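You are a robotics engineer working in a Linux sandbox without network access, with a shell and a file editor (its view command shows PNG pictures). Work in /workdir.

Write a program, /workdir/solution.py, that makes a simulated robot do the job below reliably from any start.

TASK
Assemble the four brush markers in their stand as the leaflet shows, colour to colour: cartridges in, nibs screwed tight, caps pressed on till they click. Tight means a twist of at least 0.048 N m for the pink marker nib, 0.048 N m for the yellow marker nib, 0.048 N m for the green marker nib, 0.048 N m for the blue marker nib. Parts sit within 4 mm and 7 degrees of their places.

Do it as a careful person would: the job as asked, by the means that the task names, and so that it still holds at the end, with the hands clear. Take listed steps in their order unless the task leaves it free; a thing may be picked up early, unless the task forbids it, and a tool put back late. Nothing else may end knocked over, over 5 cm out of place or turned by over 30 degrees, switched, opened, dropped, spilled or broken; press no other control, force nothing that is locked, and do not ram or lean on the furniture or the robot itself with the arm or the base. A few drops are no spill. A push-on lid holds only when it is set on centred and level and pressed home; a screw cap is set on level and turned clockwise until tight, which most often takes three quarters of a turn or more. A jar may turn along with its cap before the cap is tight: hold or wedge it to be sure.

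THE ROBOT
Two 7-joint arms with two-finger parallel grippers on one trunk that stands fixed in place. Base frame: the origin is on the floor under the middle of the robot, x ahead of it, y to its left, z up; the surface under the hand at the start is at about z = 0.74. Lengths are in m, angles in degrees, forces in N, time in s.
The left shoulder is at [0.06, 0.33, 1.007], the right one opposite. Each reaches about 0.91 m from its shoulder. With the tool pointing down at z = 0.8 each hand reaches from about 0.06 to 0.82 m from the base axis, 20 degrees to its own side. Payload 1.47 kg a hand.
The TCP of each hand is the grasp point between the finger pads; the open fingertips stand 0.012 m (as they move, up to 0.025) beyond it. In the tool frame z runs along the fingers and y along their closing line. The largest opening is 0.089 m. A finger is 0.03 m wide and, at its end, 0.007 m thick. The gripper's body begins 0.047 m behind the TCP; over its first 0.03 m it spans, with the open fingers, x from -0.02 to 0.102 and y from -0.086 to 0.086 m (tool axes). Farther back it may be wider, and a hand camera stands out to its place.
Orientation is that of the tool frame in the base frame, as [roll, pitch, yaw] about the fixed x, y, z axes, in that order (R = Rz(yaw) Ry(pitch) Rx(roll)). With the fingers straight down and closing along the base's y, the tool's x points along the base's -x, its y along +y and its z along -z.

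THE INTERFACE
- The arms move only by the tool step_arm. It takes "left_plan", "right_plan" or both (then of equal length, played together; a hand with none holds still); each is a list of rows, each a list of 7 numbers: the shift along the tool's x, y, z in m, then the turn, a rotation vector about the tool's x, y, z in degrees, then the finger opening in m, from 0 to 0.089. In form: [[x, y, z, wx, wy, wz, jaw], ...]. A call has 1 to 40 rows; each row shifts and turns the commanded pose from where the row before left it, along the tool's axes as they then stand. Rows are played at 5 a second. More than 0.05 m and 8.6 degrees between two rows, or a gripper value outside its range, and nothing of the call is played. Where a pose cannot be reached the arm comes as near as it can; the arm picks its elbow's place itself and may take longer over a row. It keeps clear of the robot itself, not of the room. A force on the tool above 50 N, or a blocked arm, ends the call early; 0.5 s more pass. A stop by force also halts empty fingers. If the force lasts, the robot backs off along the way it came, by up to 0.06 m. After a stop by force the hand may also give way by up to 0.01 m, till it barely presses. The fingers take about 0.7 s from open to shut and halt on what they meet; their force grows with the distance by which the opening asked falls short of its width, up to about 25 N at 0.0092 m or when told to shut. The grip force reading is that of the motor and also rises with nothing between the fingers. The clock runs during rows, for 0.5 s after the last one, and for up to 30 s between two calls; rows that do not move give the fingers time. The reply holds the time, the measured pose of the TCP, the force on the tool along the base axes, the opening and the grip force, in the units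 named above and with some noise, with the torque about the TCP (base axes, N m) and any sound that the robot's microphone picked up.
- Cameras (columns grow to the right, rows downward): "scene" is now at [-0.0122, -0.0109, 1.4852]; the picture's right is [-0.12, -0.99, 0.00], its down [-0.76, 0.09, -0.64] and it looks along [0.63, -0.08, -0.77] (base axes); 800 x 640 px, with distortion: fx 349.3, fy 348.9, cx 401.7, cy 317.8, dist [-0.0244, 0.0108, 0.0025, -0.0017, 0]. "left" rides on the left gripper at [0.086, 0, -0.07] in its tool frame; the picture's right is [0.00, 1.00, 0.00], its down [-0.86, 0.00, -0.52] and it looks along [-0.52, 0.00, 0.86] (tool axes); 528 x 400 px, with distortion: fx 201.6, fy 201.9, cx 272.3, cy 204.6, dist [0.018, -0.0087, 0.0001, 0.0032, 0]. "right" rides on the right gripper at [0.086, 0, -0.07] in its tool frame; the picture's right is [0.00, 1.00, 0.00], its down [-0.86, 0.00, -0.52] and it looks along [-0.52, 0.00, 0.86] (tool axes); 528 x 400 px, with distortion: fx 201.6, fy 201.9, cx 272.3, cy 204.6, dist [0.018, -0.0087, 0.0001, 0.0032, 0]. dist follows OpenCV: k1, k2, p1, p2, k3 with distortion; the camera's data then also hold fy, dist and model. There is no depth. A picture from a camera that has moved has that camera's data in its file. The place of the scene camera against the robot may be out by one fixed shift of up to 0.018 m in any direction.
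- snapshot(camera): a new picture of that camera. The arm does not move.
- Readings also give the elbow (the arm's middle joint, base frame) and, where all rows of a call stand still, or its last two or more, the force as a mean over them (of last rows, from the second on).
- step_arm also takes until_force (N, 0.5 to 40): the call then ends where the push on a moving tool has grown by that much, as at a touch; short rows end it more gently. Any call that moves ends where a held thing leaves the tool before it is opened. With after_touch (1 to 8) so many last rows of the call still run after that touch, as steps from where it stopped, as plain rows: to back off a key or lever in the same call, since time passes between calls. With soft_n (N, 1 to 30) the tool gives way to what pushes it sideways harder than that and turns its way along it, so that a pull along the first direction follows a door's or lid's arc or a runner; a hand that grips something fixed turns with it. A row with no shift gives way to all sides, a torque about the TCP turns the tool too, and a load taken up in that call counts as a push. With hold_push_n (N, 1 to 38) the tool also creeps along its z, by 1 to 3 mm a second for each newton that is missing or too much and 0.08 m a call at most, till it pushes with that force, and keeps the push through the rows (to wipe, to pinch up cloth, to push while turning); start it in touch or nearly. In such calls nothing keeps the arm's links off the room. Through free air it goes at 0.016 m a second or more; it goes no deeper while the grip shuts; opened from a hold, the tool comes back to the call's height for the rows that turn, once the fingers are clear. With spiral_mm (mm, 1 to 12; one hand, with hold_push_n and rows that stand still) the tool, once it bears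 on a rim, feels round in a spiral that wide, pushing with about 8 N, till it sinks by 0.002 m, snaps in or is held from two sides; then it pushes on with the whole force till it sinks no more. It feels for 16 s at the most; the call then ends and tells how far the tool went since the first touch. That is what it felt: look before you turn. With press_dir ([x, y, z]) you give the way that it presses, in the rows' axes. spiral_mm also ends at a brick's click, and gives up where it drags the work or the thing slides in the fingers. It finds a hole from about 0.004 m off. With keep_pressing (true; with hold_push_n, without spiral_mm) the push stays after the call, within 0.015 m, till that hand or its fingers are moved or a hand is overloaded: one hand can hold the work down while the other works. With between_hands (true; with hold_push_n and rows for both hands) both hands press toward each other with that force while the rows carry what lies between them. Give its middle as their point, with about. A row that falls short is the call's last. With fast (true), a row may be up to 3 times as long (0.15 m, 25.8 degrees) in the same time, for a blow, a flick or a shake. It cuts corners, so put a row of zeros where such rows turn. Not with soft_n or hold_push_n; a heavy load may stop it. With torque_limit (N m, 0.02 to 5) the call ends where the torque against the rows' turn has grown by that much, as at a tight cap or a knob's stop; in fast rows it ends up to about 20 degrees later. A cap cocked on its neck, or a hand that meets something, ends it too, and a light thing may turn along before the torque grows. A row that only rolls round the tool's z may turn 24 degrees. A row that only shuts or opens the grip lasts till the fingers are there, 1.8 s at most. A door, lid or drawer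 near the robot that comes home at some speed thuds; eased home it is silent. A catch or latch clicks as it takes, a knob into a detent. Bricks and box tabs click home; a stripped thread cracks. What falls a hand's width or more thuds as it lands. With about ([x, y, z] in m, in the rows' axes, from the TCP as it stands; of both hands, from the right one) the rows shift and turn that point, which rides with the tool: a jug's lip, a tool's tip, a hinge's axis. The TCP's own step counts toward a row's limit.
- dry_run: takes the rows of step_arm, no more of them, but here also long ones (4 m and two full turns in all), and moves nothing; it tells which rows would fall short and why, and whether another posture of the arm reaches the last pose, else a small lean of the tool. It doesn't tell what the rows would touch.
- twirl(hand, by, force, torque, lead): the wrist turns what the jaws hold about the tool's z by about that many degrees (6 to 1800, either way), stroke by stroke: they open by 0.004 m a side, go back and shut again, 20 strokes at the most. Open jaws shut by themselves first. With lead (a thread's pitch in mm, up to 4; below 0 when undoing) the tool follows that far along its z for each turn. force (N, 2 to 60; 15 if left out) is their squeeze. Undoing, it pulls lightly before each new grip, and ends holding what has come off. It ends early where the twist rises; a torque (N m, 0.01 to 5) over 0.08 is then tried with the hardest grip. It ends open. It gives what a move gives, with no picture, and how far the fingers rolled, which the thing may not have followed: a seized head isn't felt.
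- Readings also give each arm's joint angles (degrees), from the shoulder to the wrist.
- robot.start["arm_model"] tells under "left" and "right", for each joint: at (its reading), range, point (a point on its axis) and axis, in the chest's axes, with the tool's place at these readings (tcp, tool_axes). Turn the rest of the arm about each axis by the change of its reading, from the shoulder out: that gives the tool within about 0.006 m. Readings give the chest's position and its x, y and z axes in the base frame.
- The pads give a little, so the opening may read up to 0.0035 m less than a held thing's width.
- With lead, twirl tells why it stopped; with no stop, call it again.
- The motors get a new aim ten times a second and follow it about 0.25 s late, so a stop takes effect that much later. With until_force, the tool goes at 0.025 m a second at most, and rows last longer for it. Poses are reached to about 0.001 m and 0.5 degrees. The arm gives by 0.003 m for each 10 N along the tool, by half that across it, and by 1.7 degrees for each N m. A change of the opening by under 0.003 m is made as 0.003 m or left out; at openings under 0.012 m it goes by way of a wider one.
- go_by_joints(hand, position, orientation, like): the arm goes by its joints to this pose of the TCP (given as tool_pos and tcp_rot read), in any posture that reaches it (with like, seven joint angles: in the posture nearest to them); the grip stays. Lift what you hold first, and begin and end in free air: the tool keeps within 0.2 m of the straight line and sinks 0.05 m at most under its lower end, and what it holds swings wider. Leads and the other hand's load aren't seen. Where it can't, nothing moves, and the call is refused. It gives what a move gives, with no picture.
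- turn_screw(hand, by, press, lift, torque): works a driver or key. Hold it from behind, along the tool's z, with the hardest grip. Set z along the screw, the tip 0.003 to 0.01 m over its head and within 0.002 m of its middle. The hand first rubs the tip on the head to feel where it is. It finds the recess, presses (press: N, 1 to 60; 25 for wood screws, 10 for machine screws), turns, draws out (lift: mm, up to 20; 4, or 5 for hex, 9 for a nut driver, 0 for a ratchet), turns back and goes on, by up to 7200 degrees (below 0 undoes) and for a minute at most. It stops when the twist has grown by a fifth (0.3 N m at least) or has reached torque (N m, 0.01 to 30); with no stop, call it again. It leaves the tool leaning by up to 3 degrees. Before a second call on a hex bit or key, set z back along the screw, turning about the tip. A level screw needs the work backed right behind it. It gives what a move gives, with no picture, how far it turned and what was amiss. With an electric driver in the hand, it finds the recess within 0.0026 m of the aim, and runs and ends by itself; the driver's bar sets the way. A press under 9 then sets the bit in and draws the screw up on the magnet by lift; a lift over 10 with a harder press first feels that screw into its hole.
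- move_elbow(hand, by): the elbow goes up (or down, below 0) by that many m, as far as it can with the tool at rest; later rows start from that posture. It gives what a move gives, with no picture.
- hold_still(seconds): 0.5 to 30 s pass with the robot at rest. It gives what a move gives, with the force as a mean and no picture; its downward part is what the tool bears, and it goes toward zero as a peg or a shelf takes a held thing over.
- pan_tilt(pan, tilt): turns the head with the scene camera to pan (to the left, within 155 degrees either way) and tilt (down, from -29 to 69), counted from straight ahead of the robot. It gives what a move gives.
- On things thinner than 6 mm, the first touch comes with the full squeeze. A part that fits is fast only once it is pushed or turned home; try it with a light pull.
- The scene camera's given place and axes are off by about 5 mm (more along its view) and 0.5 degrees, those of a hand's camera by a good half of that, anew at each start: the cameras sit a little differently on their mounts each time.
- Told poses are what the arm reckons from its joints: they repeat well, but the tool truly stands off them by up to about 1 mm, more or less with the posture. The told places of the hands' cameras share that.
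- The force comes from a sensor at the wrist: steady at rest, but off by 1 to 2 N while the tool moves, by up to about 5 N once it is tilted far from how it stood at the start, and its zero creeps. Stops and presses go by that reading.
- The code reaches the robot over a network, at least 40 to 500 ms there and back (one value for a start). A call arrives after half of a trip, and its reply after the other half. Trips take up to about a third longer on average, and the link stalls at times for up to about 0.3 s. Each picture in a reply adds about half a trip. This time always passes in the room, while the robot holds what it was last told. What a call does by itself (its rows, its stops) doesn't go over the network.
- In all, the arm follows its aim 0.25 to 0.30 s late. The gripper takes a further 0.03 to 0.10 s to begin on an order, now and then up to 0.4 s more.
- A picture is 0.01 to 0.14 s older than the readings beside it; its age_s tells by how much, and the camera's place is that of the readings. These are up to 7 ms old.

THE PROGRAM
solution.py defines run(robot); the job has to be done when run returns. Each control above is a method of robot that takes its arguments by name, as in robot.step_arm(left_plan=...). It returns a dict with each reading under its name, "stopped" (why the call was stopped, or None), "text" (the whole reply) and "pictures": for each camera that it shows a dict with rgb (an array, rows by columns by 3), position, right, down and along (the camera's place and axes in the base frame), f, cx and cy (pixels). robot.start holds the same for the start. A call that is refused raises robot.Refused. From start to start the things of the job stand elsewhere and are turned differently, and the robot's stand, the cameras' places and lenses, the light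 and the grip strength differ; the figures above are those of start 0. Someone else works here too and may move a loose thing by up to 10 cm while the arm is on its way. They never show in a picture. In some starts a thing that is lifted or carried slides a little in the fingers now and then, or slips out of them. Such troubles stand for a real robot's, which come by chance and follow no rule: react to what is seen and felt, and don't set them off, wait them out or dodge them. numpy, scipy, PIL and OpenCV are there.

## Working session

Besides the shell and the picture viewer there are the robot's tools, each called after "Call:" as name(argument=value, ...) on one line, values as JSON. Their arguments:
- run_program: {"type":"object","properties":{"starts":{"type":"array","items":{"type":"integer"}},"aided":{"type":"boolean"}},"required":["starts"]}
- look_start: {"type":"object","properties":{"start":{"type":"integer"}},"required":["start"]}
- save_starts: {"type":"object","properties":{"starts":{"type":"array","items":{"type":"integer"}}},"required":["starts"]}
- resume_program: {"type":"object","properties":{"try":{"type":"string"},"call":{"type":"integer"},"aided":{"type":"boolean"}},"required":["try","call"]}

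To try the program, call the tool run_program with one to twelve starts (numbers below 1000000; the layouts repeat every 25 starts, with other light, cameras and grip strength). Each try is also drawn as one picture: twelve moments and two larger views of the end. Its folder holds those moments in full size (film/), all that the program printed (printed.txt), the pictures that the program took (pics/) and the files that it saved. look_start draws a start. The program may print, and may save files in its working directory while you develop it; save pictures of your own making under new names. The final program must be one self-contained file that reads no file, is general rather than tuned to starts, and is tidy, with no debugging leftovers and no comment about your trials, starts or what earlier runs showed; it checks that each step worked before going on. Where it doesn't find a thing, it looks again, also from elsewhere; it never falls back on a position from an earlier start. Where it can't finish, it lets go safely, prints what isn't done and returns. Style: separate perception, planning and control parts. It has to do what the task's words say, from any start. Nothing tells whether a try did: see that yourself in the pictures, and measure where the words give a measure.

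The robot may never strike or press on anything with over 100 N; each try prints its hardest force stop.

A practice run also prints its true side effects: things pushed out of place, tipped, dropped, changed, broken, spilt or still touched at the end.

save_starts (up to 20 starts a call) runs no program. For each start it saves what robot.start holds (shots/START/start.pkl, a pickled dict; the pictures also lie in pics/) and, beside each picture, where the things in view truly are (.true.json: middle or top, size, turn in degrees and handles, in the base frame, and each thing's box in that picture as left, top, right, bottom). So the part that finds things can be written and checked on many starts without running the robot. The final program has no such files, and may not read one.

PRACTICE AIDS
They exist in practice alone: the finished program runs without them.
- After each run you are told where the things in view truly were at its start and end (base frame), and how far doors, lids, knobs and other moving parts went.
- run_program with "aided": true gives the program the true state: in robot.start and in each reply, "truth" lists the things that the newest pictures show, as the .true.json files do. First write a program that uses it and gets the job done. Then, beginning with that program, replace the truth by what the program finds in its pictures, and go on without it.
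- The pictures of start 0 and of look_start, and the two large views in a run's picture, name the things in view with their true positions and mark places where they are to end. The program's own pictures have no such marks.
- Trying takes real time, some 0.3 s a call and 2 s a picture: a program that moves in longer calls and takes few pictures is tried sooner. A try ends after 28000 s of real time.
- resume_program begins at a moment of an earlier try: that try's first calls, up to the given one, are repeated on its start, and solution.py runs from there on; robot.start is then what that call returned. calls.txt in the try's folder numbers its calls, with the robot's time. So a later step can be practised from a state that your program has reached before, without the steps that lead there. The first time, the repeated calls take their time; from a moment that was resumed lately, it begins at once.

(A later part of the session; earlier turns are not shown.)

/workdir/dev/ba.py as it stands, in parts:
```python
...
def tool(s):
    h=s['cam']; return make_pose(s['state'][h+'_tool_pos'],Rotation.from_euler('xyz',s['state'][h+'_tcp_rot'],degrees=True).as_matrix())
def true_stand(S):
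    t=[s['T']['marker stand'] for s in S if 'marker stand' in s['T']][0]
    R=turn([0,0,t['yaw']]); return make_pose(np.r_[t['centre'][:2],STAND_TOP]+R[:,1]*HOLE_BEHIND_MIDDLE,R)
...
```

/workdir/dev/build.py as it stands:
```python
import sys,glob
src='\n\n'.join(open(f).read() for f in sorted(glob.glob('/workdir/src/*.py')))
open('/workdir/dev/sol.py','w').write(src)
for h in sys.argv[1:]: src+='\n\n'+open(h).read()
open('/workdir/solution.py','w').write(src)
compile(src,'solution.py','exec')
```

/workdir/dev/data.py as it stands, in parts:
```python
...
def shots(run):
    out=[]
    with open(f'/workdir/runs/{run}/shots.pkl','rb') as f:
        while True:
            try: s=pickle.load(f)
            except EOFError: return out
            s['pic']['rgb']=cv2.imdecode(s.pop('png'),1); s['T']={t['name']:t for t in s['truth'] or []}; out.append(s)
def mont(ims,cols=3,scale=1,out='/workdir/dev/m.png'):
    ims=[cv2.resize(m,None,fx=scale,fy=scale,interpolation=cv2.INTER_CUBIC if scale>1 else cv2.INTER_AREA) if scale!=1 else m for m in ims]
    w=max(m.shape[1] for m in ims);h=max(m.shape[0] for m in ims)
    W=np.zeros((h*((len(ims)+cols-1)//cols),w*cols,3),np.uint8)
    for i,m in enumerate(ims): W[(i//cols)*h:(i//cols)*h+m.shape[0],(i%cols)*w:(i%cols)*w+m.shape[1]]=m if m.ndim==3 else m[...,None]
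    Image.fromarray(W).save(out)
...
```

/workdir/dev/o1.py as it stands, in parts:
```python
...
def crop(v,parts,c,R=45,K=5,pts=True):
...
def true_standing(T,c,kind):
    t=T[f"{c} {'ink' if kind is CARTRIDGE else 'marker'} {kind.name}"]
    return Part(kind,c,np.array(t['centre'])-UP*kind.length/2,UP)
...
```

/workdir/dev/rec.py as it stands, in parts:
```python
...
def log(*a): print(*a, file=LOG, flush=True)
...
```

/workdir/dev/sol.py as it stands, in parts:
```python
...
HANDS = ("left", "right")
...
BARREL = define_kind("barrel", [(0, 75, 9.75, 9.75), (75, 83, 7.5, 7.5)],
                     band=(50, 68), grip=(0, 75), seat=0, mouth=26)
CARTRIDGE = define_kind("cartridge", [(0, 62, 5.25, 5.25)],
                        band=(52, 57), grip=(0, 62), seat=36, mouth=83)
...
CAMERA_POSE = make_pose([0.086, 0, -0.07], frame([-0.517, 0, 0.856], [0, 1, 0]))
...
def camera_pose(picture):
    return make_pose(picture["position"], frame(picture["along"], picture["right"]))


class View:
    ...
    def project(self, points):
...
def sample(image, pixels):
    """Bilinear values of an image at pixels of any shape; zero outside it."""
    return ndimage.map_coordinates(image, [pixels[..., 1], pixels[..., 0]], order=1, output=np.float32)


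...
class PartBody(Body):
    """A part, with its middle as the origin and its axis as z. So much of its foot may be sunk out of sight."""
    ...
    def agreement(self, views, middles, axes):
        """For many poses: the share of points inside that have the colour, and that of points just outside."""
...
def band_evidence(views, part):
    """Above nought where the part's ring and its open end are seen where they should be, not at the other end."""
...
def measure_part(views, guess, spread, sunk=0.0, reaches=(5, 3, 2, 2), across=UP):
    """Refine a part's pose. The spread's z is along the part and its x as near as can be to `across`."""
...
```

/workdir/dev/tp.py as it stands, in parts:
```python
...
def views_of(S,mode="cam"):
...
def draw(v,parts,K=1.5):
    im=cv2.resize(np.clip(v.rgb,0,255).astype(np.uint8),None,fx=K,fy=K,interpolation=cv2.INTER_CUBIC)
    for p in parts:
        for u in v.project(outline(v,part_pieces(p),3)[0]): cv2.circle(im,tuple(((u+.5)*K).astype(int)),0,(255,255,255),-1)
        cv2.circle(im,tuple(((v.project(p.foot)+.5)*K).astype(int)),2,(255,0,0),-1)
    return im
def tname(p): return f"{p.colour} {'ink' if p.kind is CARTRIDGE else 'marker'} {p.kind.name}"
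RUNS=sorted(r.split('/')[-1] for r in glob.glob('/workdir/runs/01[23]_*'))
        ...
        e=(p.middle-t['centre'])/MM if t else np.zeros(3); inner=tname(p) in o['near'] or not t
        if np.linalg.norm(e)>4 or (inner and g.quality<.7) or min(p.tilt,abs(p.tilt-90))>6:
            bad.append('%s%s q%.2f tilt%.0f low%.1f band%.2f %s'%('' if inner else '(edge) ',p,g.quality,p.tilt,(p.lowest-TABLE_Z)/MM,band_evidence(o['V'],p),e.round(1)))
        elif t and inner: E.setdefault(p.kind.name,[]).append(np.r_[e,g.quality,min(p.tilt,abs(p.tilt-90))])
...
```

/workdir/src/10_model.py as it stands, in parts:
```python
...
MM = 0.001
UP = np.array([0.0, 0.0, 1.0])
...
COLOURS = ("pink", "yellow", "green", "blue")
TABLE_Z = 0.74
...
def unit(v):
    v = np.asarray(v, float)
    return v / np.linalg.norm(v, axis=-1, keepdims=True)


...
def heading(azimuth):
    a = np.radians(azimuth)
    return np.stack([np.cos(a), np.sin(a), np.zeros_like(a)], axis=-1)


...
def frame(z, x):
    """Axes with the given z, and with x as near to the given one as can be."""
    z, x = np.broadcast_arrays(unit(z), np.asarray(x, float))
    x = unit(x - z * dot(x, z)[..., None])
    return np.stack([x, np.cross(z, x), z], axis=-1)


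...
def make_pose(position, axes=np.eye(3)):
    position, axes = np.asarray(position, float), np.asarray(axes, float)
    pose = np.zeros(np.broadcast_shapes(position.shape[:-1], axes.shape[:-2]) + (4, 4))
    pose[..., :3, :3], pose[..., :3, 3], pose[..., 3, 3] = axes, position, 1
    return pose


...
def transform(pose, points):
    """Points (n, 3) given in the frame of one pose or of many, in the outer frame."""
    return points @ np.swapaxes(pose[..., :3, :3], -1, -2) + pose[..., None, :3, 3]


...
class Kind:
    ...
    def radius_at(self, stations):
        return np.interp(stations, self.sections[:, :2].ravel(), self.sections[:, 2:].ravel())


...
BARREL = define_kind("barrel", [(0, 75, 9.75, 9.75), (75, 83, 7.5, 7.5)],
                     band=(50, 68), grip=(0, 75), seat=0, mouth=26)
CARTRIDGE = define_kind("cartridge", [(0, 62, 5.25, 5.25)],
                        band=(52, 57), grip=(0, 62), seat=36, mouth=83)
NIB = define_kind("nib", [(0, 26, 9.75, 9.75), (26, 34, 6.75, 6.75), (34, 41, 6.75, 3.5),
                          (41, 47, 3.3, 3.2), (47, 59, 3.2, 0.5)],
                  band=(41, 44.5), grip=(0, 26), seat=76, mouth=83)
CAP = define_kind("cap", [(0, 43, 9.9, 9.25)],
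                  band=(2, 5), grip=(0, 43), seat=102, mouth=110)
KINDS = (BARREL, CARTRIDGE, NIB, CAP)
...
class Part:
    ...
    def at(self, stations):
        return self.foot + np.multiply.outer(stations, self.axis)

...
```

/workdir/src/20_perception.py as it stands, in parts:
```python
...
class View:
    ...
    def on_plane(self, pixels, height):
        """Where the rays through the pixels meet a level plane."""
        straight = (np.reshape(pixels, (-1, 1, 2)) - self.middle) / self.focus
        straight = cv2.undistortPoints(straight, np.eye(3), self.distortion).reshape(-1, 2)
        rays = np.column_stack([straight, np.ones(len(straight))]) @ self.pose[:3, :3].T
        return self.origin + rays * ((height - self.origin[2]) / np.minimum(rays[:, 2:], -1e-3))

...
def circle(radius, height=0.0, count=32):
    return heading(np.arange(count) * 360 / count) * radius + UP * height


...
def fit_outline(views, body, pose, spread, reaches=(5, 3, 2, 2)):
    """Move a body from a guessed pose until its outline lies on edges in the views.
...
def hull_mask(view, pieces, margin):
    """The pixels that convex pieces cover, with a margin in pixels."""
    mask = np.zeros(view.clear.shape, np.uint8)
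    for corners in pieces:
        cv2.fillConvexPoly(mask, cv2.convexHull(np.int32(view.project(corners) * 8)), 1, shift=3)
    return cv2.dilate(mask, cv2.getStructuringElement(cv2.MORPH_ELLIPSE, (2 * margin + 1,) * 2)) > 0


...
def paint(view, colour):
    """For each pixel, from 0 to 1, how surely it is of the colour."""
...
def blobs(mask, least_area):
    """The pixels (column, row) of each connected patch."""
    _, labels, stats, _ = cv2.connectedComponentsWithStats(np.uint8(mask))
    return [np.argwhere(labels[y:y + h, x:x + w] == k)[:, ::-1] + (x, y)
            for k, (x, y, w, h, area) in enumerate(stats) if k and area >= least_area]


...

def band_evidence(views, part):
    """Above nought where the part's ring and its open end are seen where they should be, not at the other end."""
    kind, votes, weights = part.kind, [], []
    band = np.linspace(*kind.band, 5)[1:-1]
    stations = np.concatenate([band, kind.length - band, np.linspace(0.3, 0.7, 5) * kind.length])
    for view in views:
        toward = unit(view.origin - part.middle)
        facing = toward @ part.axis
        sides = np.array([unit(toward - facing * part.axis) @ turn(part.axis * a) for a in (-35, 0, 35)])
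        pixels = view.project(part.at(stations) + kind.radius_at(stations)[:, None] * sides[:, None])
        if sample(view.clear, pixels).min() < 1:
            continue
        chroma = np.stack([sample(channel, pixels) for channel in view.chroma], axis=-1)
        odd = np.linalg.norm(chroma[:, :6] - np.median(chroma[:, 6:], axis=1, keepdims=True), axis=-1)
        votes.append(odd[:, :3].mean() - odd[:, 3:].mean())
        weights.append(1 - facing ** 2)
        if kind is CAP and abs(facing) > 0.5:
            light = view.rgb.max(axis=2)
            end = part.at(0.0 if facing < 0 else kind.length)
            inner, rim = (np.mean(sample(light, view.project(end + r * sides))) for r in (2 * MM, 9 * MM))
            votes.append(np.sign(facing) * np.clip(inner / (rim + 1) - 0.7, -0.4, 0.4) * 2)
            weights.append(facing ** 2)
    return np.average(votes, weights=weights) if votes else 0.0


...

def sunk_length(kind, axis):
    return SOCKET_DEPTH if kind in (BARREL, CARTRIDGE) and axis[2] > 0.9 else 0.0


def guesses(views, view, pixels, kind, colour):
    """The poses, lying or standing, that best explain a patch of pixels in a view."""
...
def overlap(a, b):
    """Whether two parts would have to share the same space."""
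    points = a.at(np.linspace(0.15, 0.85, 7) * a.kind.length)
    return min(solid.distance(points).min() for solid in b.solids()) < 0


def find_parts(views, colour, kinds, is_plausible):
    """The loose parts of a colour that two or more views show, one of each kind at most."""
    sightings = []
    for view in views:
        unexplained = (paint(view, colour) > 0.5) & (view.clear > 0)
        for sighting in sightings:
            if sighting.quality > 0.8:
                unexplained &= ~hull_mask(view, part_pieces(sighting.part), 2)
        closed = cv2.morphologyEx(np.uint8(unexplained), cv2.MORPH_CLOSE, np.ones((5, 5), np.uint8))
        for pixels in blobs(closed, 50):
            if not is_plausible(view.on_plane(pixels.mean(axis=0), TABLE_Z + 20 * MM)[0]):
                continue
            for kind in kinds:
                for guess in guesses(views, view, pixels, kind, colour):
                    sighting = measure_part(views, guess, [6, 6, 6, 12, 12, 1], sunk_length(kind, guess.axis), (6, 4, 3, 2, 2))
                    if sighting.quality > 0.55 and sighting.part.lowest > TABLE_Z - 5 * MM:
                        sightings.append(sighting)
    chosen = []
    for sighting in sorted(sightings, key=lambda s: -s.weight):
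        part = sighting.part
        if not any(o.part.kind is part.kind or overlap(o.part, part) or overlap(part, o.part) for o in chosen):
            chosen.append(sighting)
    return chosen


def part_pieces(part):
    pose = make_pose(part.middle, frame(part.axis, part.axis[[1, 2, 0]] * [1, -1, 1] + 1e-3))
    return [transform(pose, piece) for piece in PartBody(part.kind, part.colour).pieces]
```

View /workdir/dev/m.png

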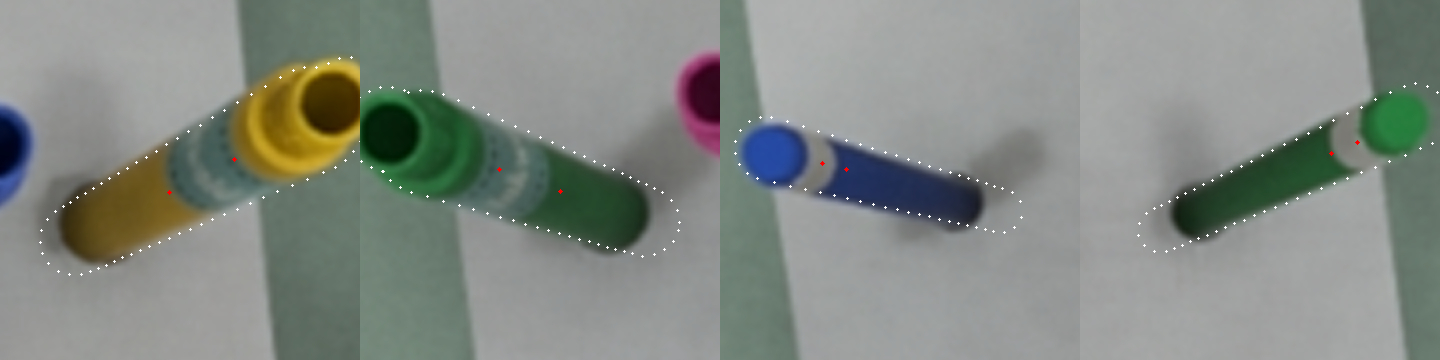

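```bash
cd /workdir; sed -i 's/band=(50, 68)/band=(53, 73)/; s/band=(52, 57)/band=(54, 60.5)/' src/10_model.py; python3 dev/build.py dev/rec.py dev/survey.py; cd dev; cat > o4.py <<'E'
from o1 import *
import collections
PR=collections.defaultdict(list)
ims=[]
for r in RUNS:
    S=views_of(shots(r)); T={}
    for s in S: T.update(s['T'])
    for c in COLOURS[:3]:
      for kind in (CAP,NIB):
        t=T.get(f'{c} marker {kind.name}')
        if not t or t['tilt']<45: continue
        ctr=np.array(t['centre'])
        V=[s['view'] for s in S if s['tag'] in('nibs','far') and 40<s['view'].project(ctr)[0]<490 and 30<s['view'].project(ctr)[1]<215 and np.linalg.norm(s['view'].origin-ctr)<.23]
        if len(V)<2: continue
        ax=heading(np.arange(0,360,5.)); i,o=PartBody(kind,c).agreement(V,np.tile(ctr,(72,1)),ax); a=ax[np.argmax(i-o)]
        best=None
        for sg in((1,-1) if kind is CAP else (1,)):
            p=Part(kind,c,ctr-sg*a*kind.length/2,sg*a); e=band_evidence(V,p)
            if best is None or e>best[0]: best=(e,p)
        p=measure_part(V,best[1],[.5,.5,.5,3,3,1]).part
        for v in V:
            tow=unit(v.origin-p.middle)
            if abs(tow@p.axis)>.35: continue
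            side=unit(tow-p.axis*(tow@p.axis)); st=np.arange(-4,kind.length/MM+5,1)*MM
            px=v.project(p.at(st)+side*kind.radius_at(st)[:,None])
            PR[kind.name,c].append(np.stack([sample(v.rgb[...,k],px) for k in range(3)],-1))
        if kind is CAP and len(ims)<18: ims.append(crop(V[0],[p],p.middle,36,3.4.__floor__()))
for k,a in PR.items():
    a=np.array(a); print(k,len(a)); sl=np.r_[0:14,44:52] if k[0]=='cap' else np.r_[0:8,40:56]
    if k==('cap','pink') or k==('nib','pink'): print('  st',sl-4)
    for n,ch in (('r',np.log((a[...,0]+5)/(a[...,1]+5))),('b',np.log((a[...,2]+5)/(a[...,1]+5)))): print('  ',n,(np.median(ch,0)[sl]*100).round().astype(int))
mont(ims,6)
E
OMP_NUM_THREADS=1 python3 o4.py
```

```text
('nib', 'pink') 21
  st [-4 -3 -2 -1  0  1  2  3 36 37 38 39 40 41 42 43 44 45 46 47 48 49 50 51]
   r [ 0  0  3 13 38 65 76 78 76 82 86 89 75 46 28 21 30 57 68 69 69 70 69 69]
   b [-1 -1  0  5 22 41 47 50 49 54 57 55 42 16 -5 -5  2 23 37 40 40 41 40 40]
('cap', 'yellow') 16
   r [ 0  0  1  3 10 14 17 16 16 16 17 17 18 17 17 17 15 11  4  1  1  1]
   b [  -2   -2   -3  -10  -31  -49  -45  -34  -32  -37  -59  -89  -93  -90 -102  -97  -74  -40  -12   -4   -2   -1]
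('nib', 'yellow') 19
   r [ 1  1  2  5 10 12 13 14 18 18 19 19 20 18 18 18 20 20 20 20 19 20 19 18]
   b [  -3   -3   -9  -23  -42  -63  -73  -75 -113 -122 -131 -120  -96  -53  -37  -32  -46  -64  -75  -78  -78  -77  -77  -78]
('nib', 'green') 17
   r [ -1  -2  -5 -14 -29 -43 -50 -51 -85 -85 -87 -79 -49 -11   6   9  -6 -28 -44 -48 -50 -52 -51 -51]
   b [ -2  -2  -3  -9 -23 -34 -38 -38 -58 -59 -61 -61 -56 -38 -30 -30 -34 -36 -36 -36 -37 -38 -39 -39]
('cap', 'green') 20
   r [ -1  -1  -2  -5 -14 -24 -17   1  11   3 -20 -40 -45 -49 -68 -57 -45 -24  -8  -2  -1  -1]
   b [ -2  -2  -2  -6 -15 -28 -30 -26 -25 -27 -36 -38 -40 -40 -50 -44 -35 -19  -7  -3  -3  -2]
('cap', 'pink') 15
  st [-4 -3 -2 -1  0  1  2  3  4  5  6  7  8  9 40 41 42 43 44 45 46 47]
   r [ 0  0  1  7 24 41 41 26 12 16 35 57 66 65 83 78 68 31  7  1  0  0]
   b [-1 -1 -1  2 10 20 19  4 -6 -3 14 33 39 42 58 53 42 17  3  0 -1 -1]
```

View /workdir/dev/m.png

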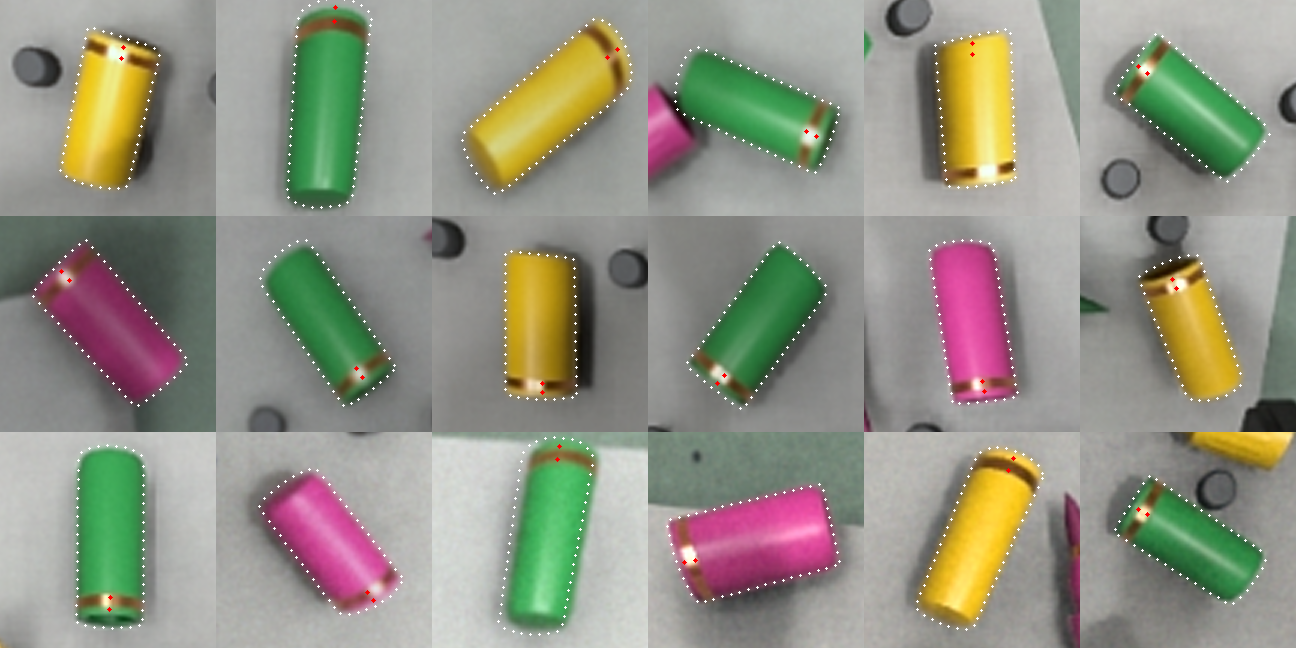

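```bash
cd /workdir; sed -i 's/band=(2, 5), grip/band=(2.5, 6), grip/' src/10_model.py; python3 - <<'E'
p='src/20_perception.py'; s=open(p).read()
a=s.index('def band_evidence'); b=s.index('def sunk_length')
s=s[:a]+'''def slices_of(part, sunk=0.0):
    """The part cut at its band: the corners of each slice, its middle station, and whether it has the part's colour."""
    kind, pose = part.kind, make_pose(part.foot, frame(part.axis, part.axis[[1, 2, 0]] * [1, -1, 1] + 1e-3))
    cuts = np.unique(np.clip([*kind.sections[:, :2].ravel(), *kind.band], sunk, None))
    for low, high in zip(cuts, cuts[1:]):
        corners = np.vstack([circle(kind.radius_at(low + 1e-6), low), circle(kind.radius_at(high - 1e-6), high)])
        middle = (low + high) / 2
        yield transform(pose, corners), middle, not kind.band[0] < middle < kind.band[1]


def part_mask(view, part, margin):
    return hull_mask(view, [corners for corners, _, _ in slices_of(part)], margin)


@dataclass(eq=False)
class Sighting:
    part: Part
    gain: float         # the pixels of its colour that it explains, less those that it calls for in vain
    quality: float      # up to 1: the share of it that has its colour, less that of its surroundings
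    seen: float         # the share of it that is in view


def compare(views, part, sunk=0.0):
    """Draw the part as each view would show it, and compare that with the pictures."""
    slices, sums = list(slices_of(part, sunk)), np.zeros(5)
    for view in views:
        level = (view.origin - part.foot) @ part.axis
        hulls = [(view.project(corners), painted)
                 for corners, _, painted in sorted(slices, key=lambda piece: -abs(piece[1] - level))]
        every = np.vstack([pixels for pixels, _ in hulls])
        corner, size = np.floor(every.min(axis=0)) - 5, np.int32(np.ptp(every, axis=0)) + 12
        canvas = np.zeros((3 * size[1], 3 * size[0], 2), np.uint8)
        for pixels, painted in hulls:
            cv2.fillConvexPoly(canvas, cv2.convexHull(np.int32((pixels - corner) * 24 + 8)), (255 * painted, 255), shift=3)
        coloured, covered = np.moveaxis(cv2.resize(canvas, tuple(size), interpolation=cv2.INTER_AREA) / 255, -1, 0)
        window = np.float32([[1, 0, -corner[0]], [0, 1, -corner[1]]])
        own, seen = (cv2.warpAffine(image, window, tuple(size), flags=cv2.INTER_NEAREST)
                     for image in (paint(view, part.colour), view.clear))
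        gap = cv2.distanceTransform(np.uint8(covered < 0.5), cv2.DIST_L2, 3)
        around = (gap > 2) & (gap < 4.5)
        sums += [np.sum(x) for x in (coloured, coloured * seen, coloured * seen * own, around * seen, around * seen * own)]
    area, shown, agreed, ring, spilt = sums
    return Sighting(part, 2 * agreed - shown, agreed / max(shown, 1) - spilt / max(ring, 1), shown / max(area, 1))


def measure_part(views, guess, spread, sunk=0.0, reaches=(5, 3, 2, 2), across=UP):
    """Refine a part's pose. The spread's z is along the part and its x as near as can be to `across`."""
    axes = frame(guess.axis, across + np.array([1e-3, 0, 0]))
    pose = fit_outline(views, PartBody(guess.kind, guess.colour, sunk), make_pose(guess.middle, axes), spread, reaches).pose
    return compare(views, replace(guess, foot=pose[:3, 3] - pose[:3, 2] * guess.kind.length / 2, axis=pose[:3, 2]), sunk)


'''+s[b:]
a=s.index('def find_parts')
s=s[:a]+'''def settle_guess(views, guess):
    """The best sighting near a guess. A cap is also tried end for end, and shifted by the width of its ring."""
    def measured(part, reaches):
        return measure_part(views, part, [6, 6, 6, 12, 2 if 45 < part.tilt < 135 else 12, 1], sunk_length(part.kind, part.axis), reaches)

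    first = measured(guess, (6, 4, 3, 2))
    if guess.kind is not CAP or first.quality < 0.5:
        return first
    part = first.part
    variants = [replace(part, foot=part.middle + part.axis * (shift - way * CAP.length / 2), axis=way * part.axis)
                for way in (1, -1) for shift in np.arange(-6, 7, 1.5) * MM]
    best = max(variants, key=lambda variant: compare(views, variant).gain)
    return max(first, measured(best, (2, 1.5, 1.5)), key=lambda sighting: sighting.gain)


def find_parts(views, colour, kinds, is_plausible):
    """The loose parts of a colour that two or more views show, one of each kind at most."""
    sightings = []
    for view in views:
        unexplained = (paint(view, colour) > 0.5) & (view.clear > 0)
        for sighting in sightings:
            if sighting.quality > 0.85:
                unexplained &= ~part_mask(view, sighting.part, 2)
        closed = cv2.morphologyEx(np.uint8(unexplained), cv2.MORPH_CLOSE, np.ones((5, 5), np.uint8))
        for pixels in blobs(closed, 50):
            if is_plausible(view.on_plane(pixels.mean(axis=0), TABLE_Z + 20 * MM)[0]):
                sightings += [settle_guess(views, guess) for kind in kinds
                              for guess in guesses(views, view, pixels, kind, colour)]
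    chosen = []
    for sighting in sorted(sightings, key=lambda s: -s.gain):
        part = sighting.part
        if (sighting.quality > 0.65 and sighting.seen > 0.6 and part.lowest > TABLE_Z - 5 * MM
                and not any(o.part.kind is part.kind or overlap(o.part, part) or overlap(part, o.part) for o in chosen)):
            chosen.append(sighting)
    return chosen
'''
open(p,'w').write(s)
p='dev/tp.py'; s=open(p).read()
s=s.replace("part_pieces(p)","[c for c,_,_ in slices_of(p)]").replace("band%.2f","seen%.2f").replace("band_evidence(o['V'],p)","g.seen").replace("g.quality<.7","g.quality<.75")
s=s.replace("if np.linalg.norm(e)>4 or (inner and g.quality<.75) or min(p.tilt,abs(p.tilt-90))>6:","if np.linalg.norm(e)>(4 if inner else 8) or (inner and g.quality<.75) or min(p.tilt,abs(p.tilt-90))>6:")
open(p,'w').write(s)
p='dev/o1.py'; s=open(p).read()
s=s.replace("part_pieces(p)","[c for c,_,_ in slices_of(p)]")
open(p,'w').write(s)
E
python3 dev/build.py dev/rec.py dev/survey.py; cd dev; OMP_NUM_THREADS=1 python3 tp.py 2>&1 | cut -c1-420 | tail -40
```

```text
012_start1 nibs pink cap q0.97 tilt176 low4.2 seen1.00 [-1.4 -1.7 -3.8]
012_start17 nibs (edge) pink cap q0.89 tilt91 low-4.1 seen1.00 [ -5.    5.8 -13.4]; (edge) green nib q0.74 tilt91 low13.9 seen0.83 [-2.8 16.7 14.6]
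012_start17 nibs (edge) pink barrel q0.72 tilt89 low-3.7 seen1.00 [ -61.9 -621.9  -38.4]
012_start6 nibs (edge) yellow nib q0.81 tilt89 low16.1 seen0.98 [-8.3 -0.5  7.2]; yellow cap q0.82 tilt89 low8.2 seen1.00 [-4.1  1.1 -0.5]; green cap q0.80 tilt89 low14.5 seen1.00 [-0.8  2.2  5.7]; blue cap q0.71 tilt7 low2.8 seen1.00 [0. 0. 0.]
013_start10 barrels yellow barrel q0.80 tilt5 low0.1 seen1.00 [ 1.9 -2.6 -2.7]; green barrel q0.81 tilt6 low0.6 seen1.00 [ 1.8  5.4 -2.2]
013_start10 carts MISSING pink ink cartridge; MISSING yellow ink cartridge; MISSING green ink cartridge; MISSING blue ink cartridge; (edge) pink cap q0.88 tilt2 low7.8 seen0.64 [-80.7 776.1  10.6]; yellow cartridge q0.66 tilt1 low1.1 seen1.00 [0. 0. 0.]; (edge) green cap q0.87 tilt177 low17.0 seen0.64 [ 86.4 643.1  19.9]; (edge) blue nib q0.72 tilt1 low6.2 seen0.61 [148.6 663.3  16.8]
013_start11 barrels yellow barrel q0.79 tilt6 low3.6 seen1.00 [ 1.9 -2.5  0.9]
013_start11 carts MISSING pink ink cartridge; MISSING yellow ink cartridge; MISSING green ink cartridge; MISSING blue ink cartridge; pink cartridge q0.80 tilt179 low4.0 seen1.00 [0. 0. 0.]; (edge) yellow nib q0.79 tilt90 low22.5 seen0.62 [ 17.7 590.4  13.3]; yellow cartridge q0.65 tilt2 low2.6 seen1.00 [0. 0. 0.]
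013_start11 nibs (edge) green cap q0.69 tilt17 low15.5 seen1.00 [-127.6   22.8   20. ]
013_start11 far (edge) green nib q0.74 tilt89 low18.6 seen0.92 [ -5.2 -10.2   9.6]
013_start12 barrels green barrel q0.81 tilt6 low4.3 seen1.00 [1.9 3.2 1.6]
013_start12 carts MISSING pink ink cartridge; MISSING yellow ink cartridge; MISSING green ink cartridge; MISSING blue ink cartridge; (edge) pink nib q0.85 tilt90 low13.8 seen0.62 [  9.3 618.4   4.5]; yellow cartridge q0.71 tilt1 low3.3 seen1.00 [0. 0. 0.]; (edge) green nib q0.90 tilt3 low18.7 seen0.61 [ 41.8 778.3  29.6]; (edge) blue nib q0.80 tilt2 low11.8 seen0.61 [-33.2 706.2  22.5]
013_start15 barrels yellow barrel q0.78 tilt5 low0.3 seen1.00 [ 3.4 -2.6 -2.5]; green barrel q0.90 tilt1 low0.3 seen1.00 [ 1.7  4.6 -3. ]
013_start15 carts MISSING pink ink cartridge; MISSING yellow ink cartridge; MISSING green ink cartridge; MISSING blue ink cartridge; (edge) green cap q0.84 tilt91 low14.0 seen0.65 [-59.8 798.7   4.6]; (edge) blue nib q0.74 tilt2 low5.3 seen0.60 [124.  589.3  16.2]
013_start15 nibs (edge) yellow cap q0.93 tilt90 low1.5 seen0.95 [-2.6 -2.6 -7.5]; green cap q0.95 tilt89 low0.7 seen1.00 [ 4.5 -3.8 -7.9]; green nib q0.94 tilt92 low1.0 seen1.00 [ 2.6  2.6 -8.4]
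013_start20 barrels pink cartridge q0.73 tilt1 low0.0 seen0.64 [0. 0. 0.]
013_start20 carts MISSING pink ink cartridge; MISSING yellow ink cartridge; MISSING green ink cartridge; MISSING blue ink cartridge; (edge) pink cap q0.80 tilt4 low4.3 seen0.62 [-83.4 597.7   7.4]; (edge) green cap q0.83 tilt90 low17.1 seen0.63 [141.7 680.7   7.9]; (edge) blue nib q0.70 tilt4 low6.6 seen0.61 [ 70.5 504.6  17.7]
013_start21 carts MISSING pink ink cartridge; MISSING yellow ink cartridge; MISSING green ink cartridge; MISSING blue ink cartridge; (edge) blue nib q0.67 tilt10 low5.3 seen0.68 [111.4 704.3  17.1]
013_start21 nibs (edge) blue nib q0.81 tilt89 low20.4 seen0.97 [ 8.4 10.3 11.7]; (edge) blue barrel q0.67 tilt90 low-1.5 seen1.00 [  32.  -645.8  -36.7]
013_start21 nibs pink cap q0.86 tilt91 low-0.2 seen1.00 [ 5.5  4.2 -9.5]
013_start4 carts MISSING pink ink cartridge; MISSING yellow ink cartridge; MISSING green ink cartridge; MISSING blue ink cartridge; (edge) yellow nib q0.78 tilt90 low15.5 seen0.62 [ 92.3 612.4   6.2]; blue cap q0.69 tilt90 low15.4 seen0.61 [0. 0. 0.]
013_start8 barrels green barrel q0.83 tilt6 low3.5 seen1.00 [1.5 4.7 0.7]
013_start8 carts MISSING pink ink cartridge; MISSING yellow ink cartridge; MISSING green ink cartridge; MISSING blue ink cartridge; (edge) yellow nib q0.86 tilt3 low18.2 seen0.66 [-44.6 639.5  29.1]; yellow cartridge q0.72 tilt1 low2.4 seen1.00 [0. 0. 0.]
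013_start8 far green cartridge q0.67 tilt7 low25.4 seen0.60 [0. 0. 0.]
cap 34 mean [-0.07  0.38 -0.36  0.92  0.98] sd [0.98 1.19 0.89 0.04 0.7 ]
nib 50 mean [-0.09  0.02 -0.48  0.95  0.53] sd [0.76 1.15 1.01 0.04 0.4 ]
barrel 25 mean [0.68 0.2  0.14 0.91 1.74] sd [0.65 1.58 1.18 0.07 2.03]
243 time 3.054508200558749
```

```bash
cd /workdir/dev; sed -i "s/p.kind is CARTRIDGE else/p.kind.name=='cartridge' else/" tp.py; cat > o5.py <<'E'
from o1 import *
ims=[]
for r,tag,kind in (('013_start10','barrels',BARREL),('013_start10','carts',CARTRIDGE)):
    S=views_of(shots(r)); T={}
    for s in S: T.update(s['T'])
    V=[s['view'] for s in S if s['tag']==tag]
    for c in ('yellow','green','pink'):
        g=settle_guess(V,true_standing(T,c,kind)); print(g.part,g.quality,g.part.tilt,(g.part.middle-true_standing(T,c,kind).middle)/MM)
        ims+=[crop(v,[g.part],g.part.middle,40,3) for v in V]
for r in RUNS:
    S=shots(r); L=[s for s in S if s['tag'] in('nibs','far')]
    print(r,[ (int(1000*np.linalg.norm(np.array(a['pic']['position'])-b['pic']['position'])),int(np.abs(np.array(a['state']['right_joint angles'])-b['state']['right_joint angles']).max())) for a,b in zip(L[::2],L[1::2])])
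mont(ims,6)
E
OMP_NUM_THREADS=1 python3 o5.py
```

```text
yellow barrel 0.7810020620850158 6.980773964733385 [ 2.31 -3.65 -2.62]
green barrel 0.796783721176359 6.815684970890148 [ 2.18  6.08 -2.21]
pink barrel 0.9736316261967193 0.3835179238160206 [ 0.32  1.74 -2.56]
yellow cartridge 0.6622275526285216 0.764494478323058 [-0.09  1.35 -2.98]
green cartridge 0.7970178628092847 1.6786101221564311 [ 0.02  0.51 -1.85]
pink cartridge 0.920606867313672 0.26969942826824345 [-0.29  1.1  -2.53]
012_start1 [(84, 11), (84, 20), (83, 21)]
012_start17 [(84, 14), (85, 22), (85, 13)]
012_start6 [(86, 21), (93, 115), (85, 20)]
013_start10 [(85, 14), (85, 22), (82, 11)]
013_start11 [(85, 14), (85, 22), (85, 25)]
013_start12 [(85, 14), (85, 23), (85, 14)]
013_start15 [(87, 14), (85, 23), (85, 12)]
013_start20 [(86, 22), (85, 21), (84, 20)]
013_start21 [(85, 21), (84, 21), (85, 25)]
013_start4 [(85, 17), (85, 20), (83, 16)]
013_start8 [(84, 11), (83, 19), (84, 21)]
```

View /workdir/dev/m.png

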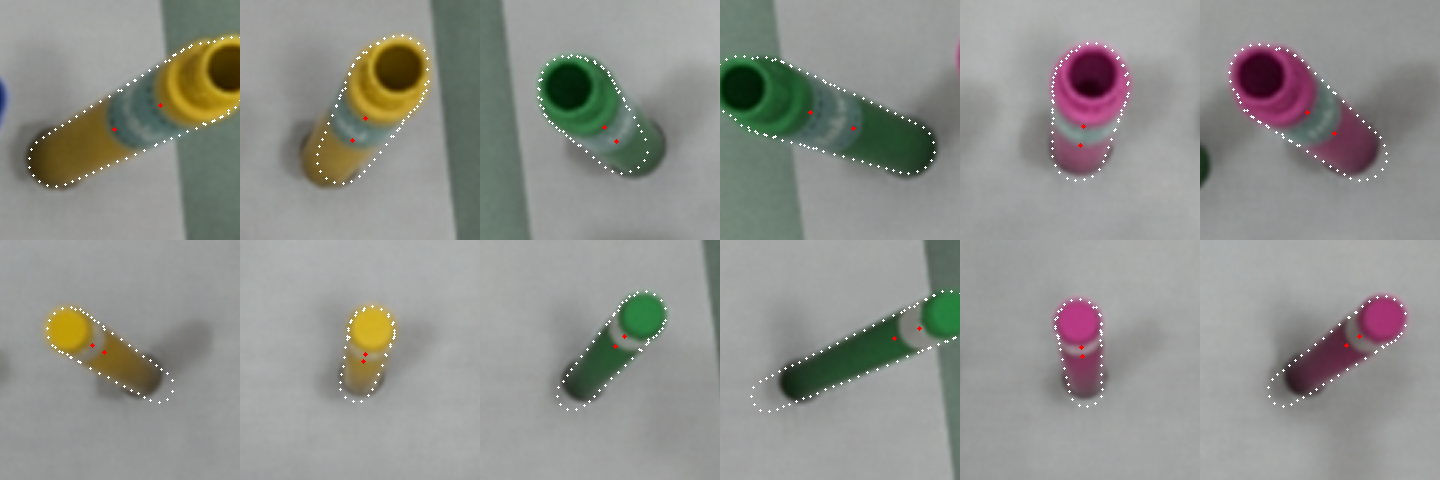

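```bash
cd /workdir/dev; cat > o5.py <<'E'
from o1 import *
ims=[]
for r,c,kind in (('013_start15','green',NIB),('013_start21','pink',CAP),('012_start17','pink',CAP)):
    S=views_of(shots(r)); T={}
    for s in S: T.update(s['T'])
    t=T[f'{c} marker {kind.name}']; ctr=np.array(t['centre']); print(t)
    L=[s for s in S if s['tag']=='nibs']
    for s in L:
        d=np.linalg.inv(tool(s)@CAMERA_POSE)@camera_pose(s['pic'])
        print(s['pic'].get('age_s'),d[:3,3]/MM,Rotation.from_matrix(d[:3,:3]).as_rotvec(degrees=True),s['view'].project(ctr), s['T'].get(t['name'],{}).get('centre'))
    for pair in (L[:2],L[2:]):
        V=[s['view'] for s in pair]
        F=find_parts(V,c,[kind],lambda p:np.linalg.norm((p-ctr)[:2])<.04)
        for g in F:
            print(g.part,g.quality,g.gain,(g.part.middle-ctr)/MM); q=replace(g.part,foot=g.part.foot+ctr-g.part.middle)
            ims+=[crop(v,[q],ctr,40,3) for v in V]
mont(ims,6)
E
OMP_NUM_THREADS=1 python3 o5.py
```

```text
{'name': 'green marker nib', 'centre': [0.764, -0.235, 0.759], 'size': [0.02, 0.02, 0.059], 'yaw': -113.0, 'tilt': 90, 'foot_top_z': [0.749, 0.769]}
0.131 [ 0.85 -1.01  0.6 ] [-0.01 -0.   -0.04] [134.95  92.73] [0.764, -0.235, 0.759]
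0.106 [-0.22 -0.87  0.74] [-0.05 -0.03 -0.11] [232.75  92.16] [0.764, -0.235, 0.759]
0.115 [ 0.57 -0.99  0.71] [-0.04 -0.03 -0.03] [ 232.65 -102.36] [0.764, -0.235, 0.759]
0.117 [ 0.26 -1.01  0.61] [ 0.04  0.02 -0.03] [122.9 -96.7] [0.764, -0.235, 0.759]
green nib 0.9398125788629382 2074.459678834793 [ 2.61  2.61 -8.4 ]
{'name': 'pink marker cap', 'centre': [0.549, -0.358, 0.759], 'size': [0.02, 0.02, 0.043], 'yaw': -92.0, 'tilt': 90, 'foot_top_z': [0.749, 0.769]}
0.053 [-0.89 -0.78  0.14] [-0.01 -0.05  0.  ] [189.52 228.84] [0.549, -0.358, 0.759]
0.044 [ 0.33 -0.82  0.55] [-0.   -0.02  0.  ] [276.59 228.45] [0.549, -0.358, 0.759]
0.024 [-0.24 -0.95  0.62] [-0.02  0.07  0.  ] [255.23  79.96] [0.549, -0.358, 0.759]
0.028 [-0.36 -0.86  0.13] [-0.01  0.11  0.05] [156.57  80.83] [0.549, -0.358, 0.759]
pink cap 0.8562278588013423 1588.847624189947 [ 1.06 -0.63 -0.87]
pink cap 0.859261859491222 2207.658509366653 [ 5.47  4.17 -9.53]
{'name': 'pink marker cap', 'centre': [0.642, -0.273, 0.759], 'size': [0.02, 0.02, 0.043], 'yaw': -1.0, 'tilt': 90, 'foot_top_z': [0.747, 0.771]}
0.114 [ 0.18 -0.25  0.55] [ 0.04  0.03 -0.08] [158.11 230.88] [0.642, -0.273, 0.759]
0.101 [ 1.11 -0.17  0.77] [-0.02 -0.05 -0.07] [243.7  231.56] [0.642, -0.273, 0.759]
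0.117 [ 0.48 -0.55  0.6 ] [-0.02  0.   -0.03] [236.53  82.43] [0.642, -0.273, 0.759]
0.112 [ 0.62 -0.18  0.97] [-0.09 -0.07 -0.06] [137.37  81.9 ] [0.642, -0.273, 0.759]
pink cap 0.891429277007638 1283.9202099835172 [ -4.97   5.83 -13.37]
pink cap 0.9683449323631399 2549.3575818300246 [ 0.02 -1.13 -1.33]
```

View /workdir/dev/m.png

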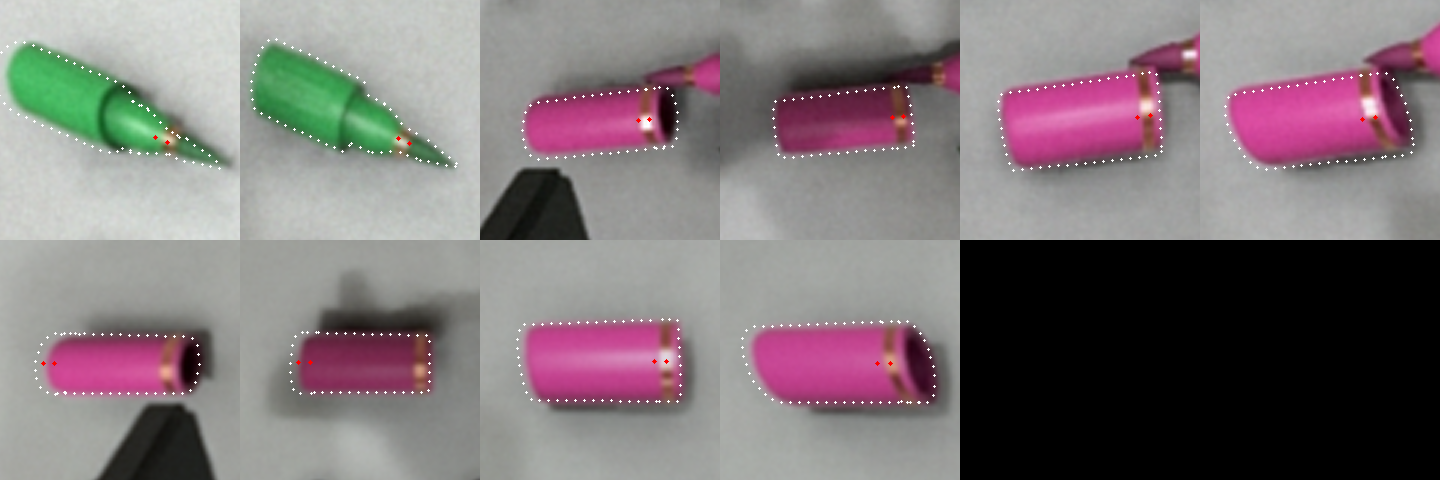

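```bash
cd /workdir; python3 - <<'E'
p='src/20_perception.py'; s=open(p).read()
a=s.index('def settle_guess'); b=s.index('def find_parts')
s=s[:a]+'''def settle_guess(views, guess):
    """The best sighting near a guess. A cap is also tried end for end, and shifted by the width of its ring."""
    def measured(part, reaches):
        spread = [6, 6, 6, 12, 2, 1] if 45 < part.tilt < 135 else [6, 6, 6, 0.3, 0.3, 1]
        return measure_part(views, part, spread, sunk_length(part.kind, part.axis), reaches)

    first = measured(guess, (6, 4, 3, 2))
    if guess.kind is not CAP or first.quality < 0.6:
        return first
    part = first.part
    sight = unit(part.middle - np.mean([view.origin for view in views], axis=0))
    variants = [replace(part, foot=part.middle + sight * depth + part.axis * (shift - way * CAP.length / 2), axis=way * part.axis)
                for way in (1, -1) for shift in np.arange(-6, 7, 2) * MM for depth in np.arange(-10, 11, 5) * MM]
    best = max(variants, key=lambda variant: compare(views, variant).gain)
    return max(first, measured(best, (2, 1.5, 1.5)), key=lambda sighting: sighting.gain)


'''+s[b:]
s=s.replace("sighting.seen > 0.6 and","sighting.seen > 0.8 and")
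open(p,'w').write(s)
E
python3 dev/build.py dev/rec.py dev/survey.py; cd dev; OMP_NUM_THREADS=1 python3 tp.py 2>&1 | cut -c1-420 | tail -40
```

```text
012_start1 nibs pink cap q0.94 tilt180 low5.1 seen1.00 [-1.6 -0.5 -3.4]
012_start17 nibs (edge) green nib q0.74 tilt91 low13.9 seen0.83 [-2.8 16.7 14.6]
012_start17 nibs (edge) pink barrel q0.72 tilt89 low-3.7 seen1.00 [ -61.9 -621.9  -38.4]
012_start6 nibs (edge) yellow nib q0.81 tilt89 low16.1 seen0.98 [-8.3 -0.5  7.2]; yellow cap q0.82 tilt89 low8.4 seen1.00 [-4.1  1.2 -0.5]; green cap q0.80 tilt89 low14.2 seen1.00 [-0.8  2.1  5.6]
013_start10 carts yellow cartridge q0.66 tilt0 low1.3 seen1.00 [-0.3  1.  -2.7]; (edge) green nib q0.76 tilt89 low17.4 seen0.89 [-64.  682.8   8.7]
013_start11 carts MISSING yellow ink cartridge; pink cartridge q0.80 tilt180 low4.1 seen1.00 [1.5 0.9 0.1]
013_start11 far (edge) green nib q0.74 tilt89 low18.6 seen0.92 [ -5.2 -10.2   9.6]
013_start12 carts yellow cartridge q0.70 tilt0 low3.5 seen1.00 [ 0.3 -0.4 -0.5]
013_start15 barrels yellow barrel q0.86 tilt0 low0.3 seen1.00 [ 3.  -1.1 -3.2]; green barrel q0.91 tilt0 low0.3 seen1.00 [ 1.6  4.1 -3.2]
013_start15 carts MISSING yellow ink cartridge; MISSING green ink cartridge
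013_start15 nibs (edge) yellow cap q0.93 tilt90 low1.5 seen0.95 [-2.6 -2.6 -7.5]; green cap q0.95 tilt89 low0.7 seen1.00 [ 4.5 -3.8 -7.9]; green nib q0.94 tilt92 low1.0 seen1.00 [ 2.6  2.6 -8.4]
013_start15 nibs blue nib q0.79 tilt89 low6.3 seen0.82 [109.  -34.3  -2.5]
013_start15 far (edge) blue nib q0.78 tilt89 low8.5 seen0.80 [ 96.3 -46.3  -0.4]
013_start20 carts MISSING yellow ink cartridge
013_start21 carts MISSING yellow ink cartridge
013_start21 nibs (edge) blue nib q0.81 tilt89 low20.4 seen0.97 [ 8.4 10.3 11.7]; (edge) blue barrel q0.67 tilt90 low-1.5 seen1.00 [  32.  -645.8  -36.7]
013_start4 carts MISSING yellow ink cartridge
013_start8 carts (edge) yellow nib q0.81 tilt89 low19.8 seen0.80 [-29.1 631.1  11. ]; yellow cartridge q0.72 tilt0 low2.4 seen1.00 [ 0.5  1.1 -1.6]
cap 35 mean [ 0.01  0.33 -0.4   0.92  0.97] sd [0.96 1.18 0.94 0.03 0.7 ]
nib 49 mean [-0.11  0.03 -0.47  0.95  0.52] sd [0.76 1.16 1.   0.04 0.41]
barrel 30 mean [0.32 0.44 0.   0.92 0.05] sd [0.54 0.86 1.21 0.04 0.03]
cartridge 22 mean [ 0.15  0.38 -1.04  0.87  0.05] sd [0.74 0.79 0.86 0.06 0.03]
212 time 3.3445140665227715
```

```bash
cd /workdir/dev; cat > o5.py <<'E'
from o1 import *
for r in RUNS:
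    S=shots(r); P=true_stand(S)
    for h in HANDS:
        L=[s for s in S if s['cam']==h]; p=L[0]['pic']
        x,res,n=ba(S,h,'cam',P,.3)
        print(r[4:],h[0],p['f'],p['fy'],p['cx'],p['cy'],p['dist'],p['model'],'res %.2f'%res,n,x)
E
OMP_NUM_THREADS=1 python3 o5.py
```

```text
start1 l 201.6 201.9 272.3 204.6 [ 0.02 -0.01  0.    0.    0.  ] radial res 0.22 24 [ 2.58 -0.05 -2.69 -0.33 -0.05  0.18  0.22 -0.13 -0.19  0.41]
start1 r 201.6 201.9 272.3 204.6 [ 0.02 -0.01  0.    0.    0.  ] radial res 0.22 32 [-1.02  4.08  6.9   0.26 -0.05  0.13  0.85 -1.37 -1.4   0.27]
start17 l 201.6 201.9 272.3 204.6 [ 0.02 -0.01  0.    0.    0.  ] radial res 0.20 32 [-1.44  2.48 -1.25  0.29 -0.11 -0.1   0.62  0.16  0.43 -0.04]
start17 r 201.6 201.9 272.3 204.6 [ 0.02 -0.01  0.    0.    0.  ] radial res 0.22 32 [ 2.61 -1.    2.45 -0.12 -0.25 -0.17  0.84 -0.7  -0.58  0.22]
start6 l 201.6 201.9 272.3 204.6 [ 0.02 -0.01  0.    0.    0.  ] radial res 0.19 32 [ 0.35  2.82 -1.64  0.06 -0.2  -0.3   0.27  0.8   0.39  0.4 ]
start6 r 201.6 201.9 272.3 204.6 [ 0.02 -0.01  0.    0.    0.  ] radial res 0.84 32 [ 2.2  -0.54  4.43 -0.48 -0.59  0.18  1.71  2.09 -2.83 -0.05]
start10 l 201.6 201.9 272.3 204.6 [ 0.02 -0.01  0.    0.    0.  ] radial res 0.53 32 [-0.55  2.54 -2.72 -0.04 -0.61  1.16  0.27 -1.16 -1.7  -1.62]
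start10 r 201.6 201.9 272.3 204.6 [ 0.02 -0.01  0.    0.    0.  ] radial res 0.24 32 [ 1.22  0.5  -3.3   0.11 -0.39 -0.13 -0.53 -0.54 -0.85 -0.31]
start11 l 201.6 201.9 272.3 204.6 [ 0.02 -0.01  0.    0.    0.  ] radial res 0.31 32 [ 1.12 -0.5  -4.51 -0.58 -0.12  0.31 -0.92 -0.47 -1.02 -0.34]
start11 r 201.6 201.9 272.3 204.6 [ 0.02 -0.01  0.    0.    0.  ] radial res 0.19 32 [ 3.77  1.01 -0.32 -0.21  0.45 -0.18  0.18  0.59 -0.24 -0.05]
start12 l 201.6 201.9 272.3 204.6 [ 0.02 -0.01  0.    0.    0.  ] radial res 0.17 32 [-1.18 -0.77 -1.7   0.47 -0.    0.25 -0.25  0.65  0.84  0.15]
start12 r 201.6 201.9 272.3 204.6 [ 0.02 -0.01  0.    0.    0.  ] radial res 0.20 32 [ 2.24  2.7   1.76 -0.26 -0.08  0.23 -1.33 -1.7   0.31  0.22]
start15 l 201.6 201.9 272.3 204.6 [ 0.02 -0.01  0.    0.    0.  ] radial res 0.27 32 [ 1.88 -1.2   2.36  0.01 -0.32  0.52 -0.78  0.2   0.03 -0.46]
start15 r 201.6 201.9 272.3 204.6 [ 0.02 -0.01  0.    0.    0.  ] radial res 0.43 32 [ 1.42  2.16  0.76 -0.09 -0.24 -0.75 -0.15  0.17 -0.7   0.81]
start20 l 201.6 201.9 272.3 204.6 [ 0.02 -0.01  0.    0.    0.  ] radial res 0.14 32 [ 0.12  3.14 -2.52  0.45 -0.38  0.09  1.23 -0.71  0.41  0.33]
start20 r 201.6 201.9 272.3 204.6 [ 0.02 -0.01  0.    0.    0.  ] radial res 0.16 32 [-1.59  2.41 -1.01 -0.24 -0.19 -0.12 -1.67 -0.98 -0.13  0.61]
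start21 l 201.6 201.9 272.3 204.6 [ 0.02 -0.01  0.    0.    0.  ] radial res 0.17 32 [-2.39 -0.08  6.82 -0.02  0.02  0.25 -0.27 -0.04 -0.22  0.34]
start21 r 201.6 201.9 272.3 204.6 [ 0.02 -0.01  0.    0.    0.  ] radial res 0.18 32 [ 2.47 -1.02  4.16 -0.25  0.28  0.03  0.37  0.41 -0.57  0.37]
start4 l 201.6 201.9 272.3 204.6 [ 0.02 -0.01  0.    0.    0.  ] radial res 0.29 32 [ 0.43  3.83 -2.17 -0.12 -0.34  0.02  0.43  0.28  0.22 -0.07]
start4 r 201.6 201.9 272.3 204.6 [ 0.02 -0.01  0.    0.    0.  ] radial res 0.35 32 [-1.23 -1.42  0.12 -0.09  0.28  0.52  1.07  0.11 -0.51  0.27]
start8 l 201.6 201.9 272.3 204.6 [ 0.02 -0.01  0.    0.    0.  ] radial res 0.20 32 [-1.24  1.14 -0.83  0.1  -0.06 -0.03 -0.35 -0.33  0.35 -0.51]
start8 r 201.6 201.9 272.3 204.6 [ 0.02 -0.01  0.    0.    0.  ] radial res 0.17 24 [ 1.18  0.74  3.98 -0.19  0.13 -0.16  0.54  0.18  0.15 -0.18]
```

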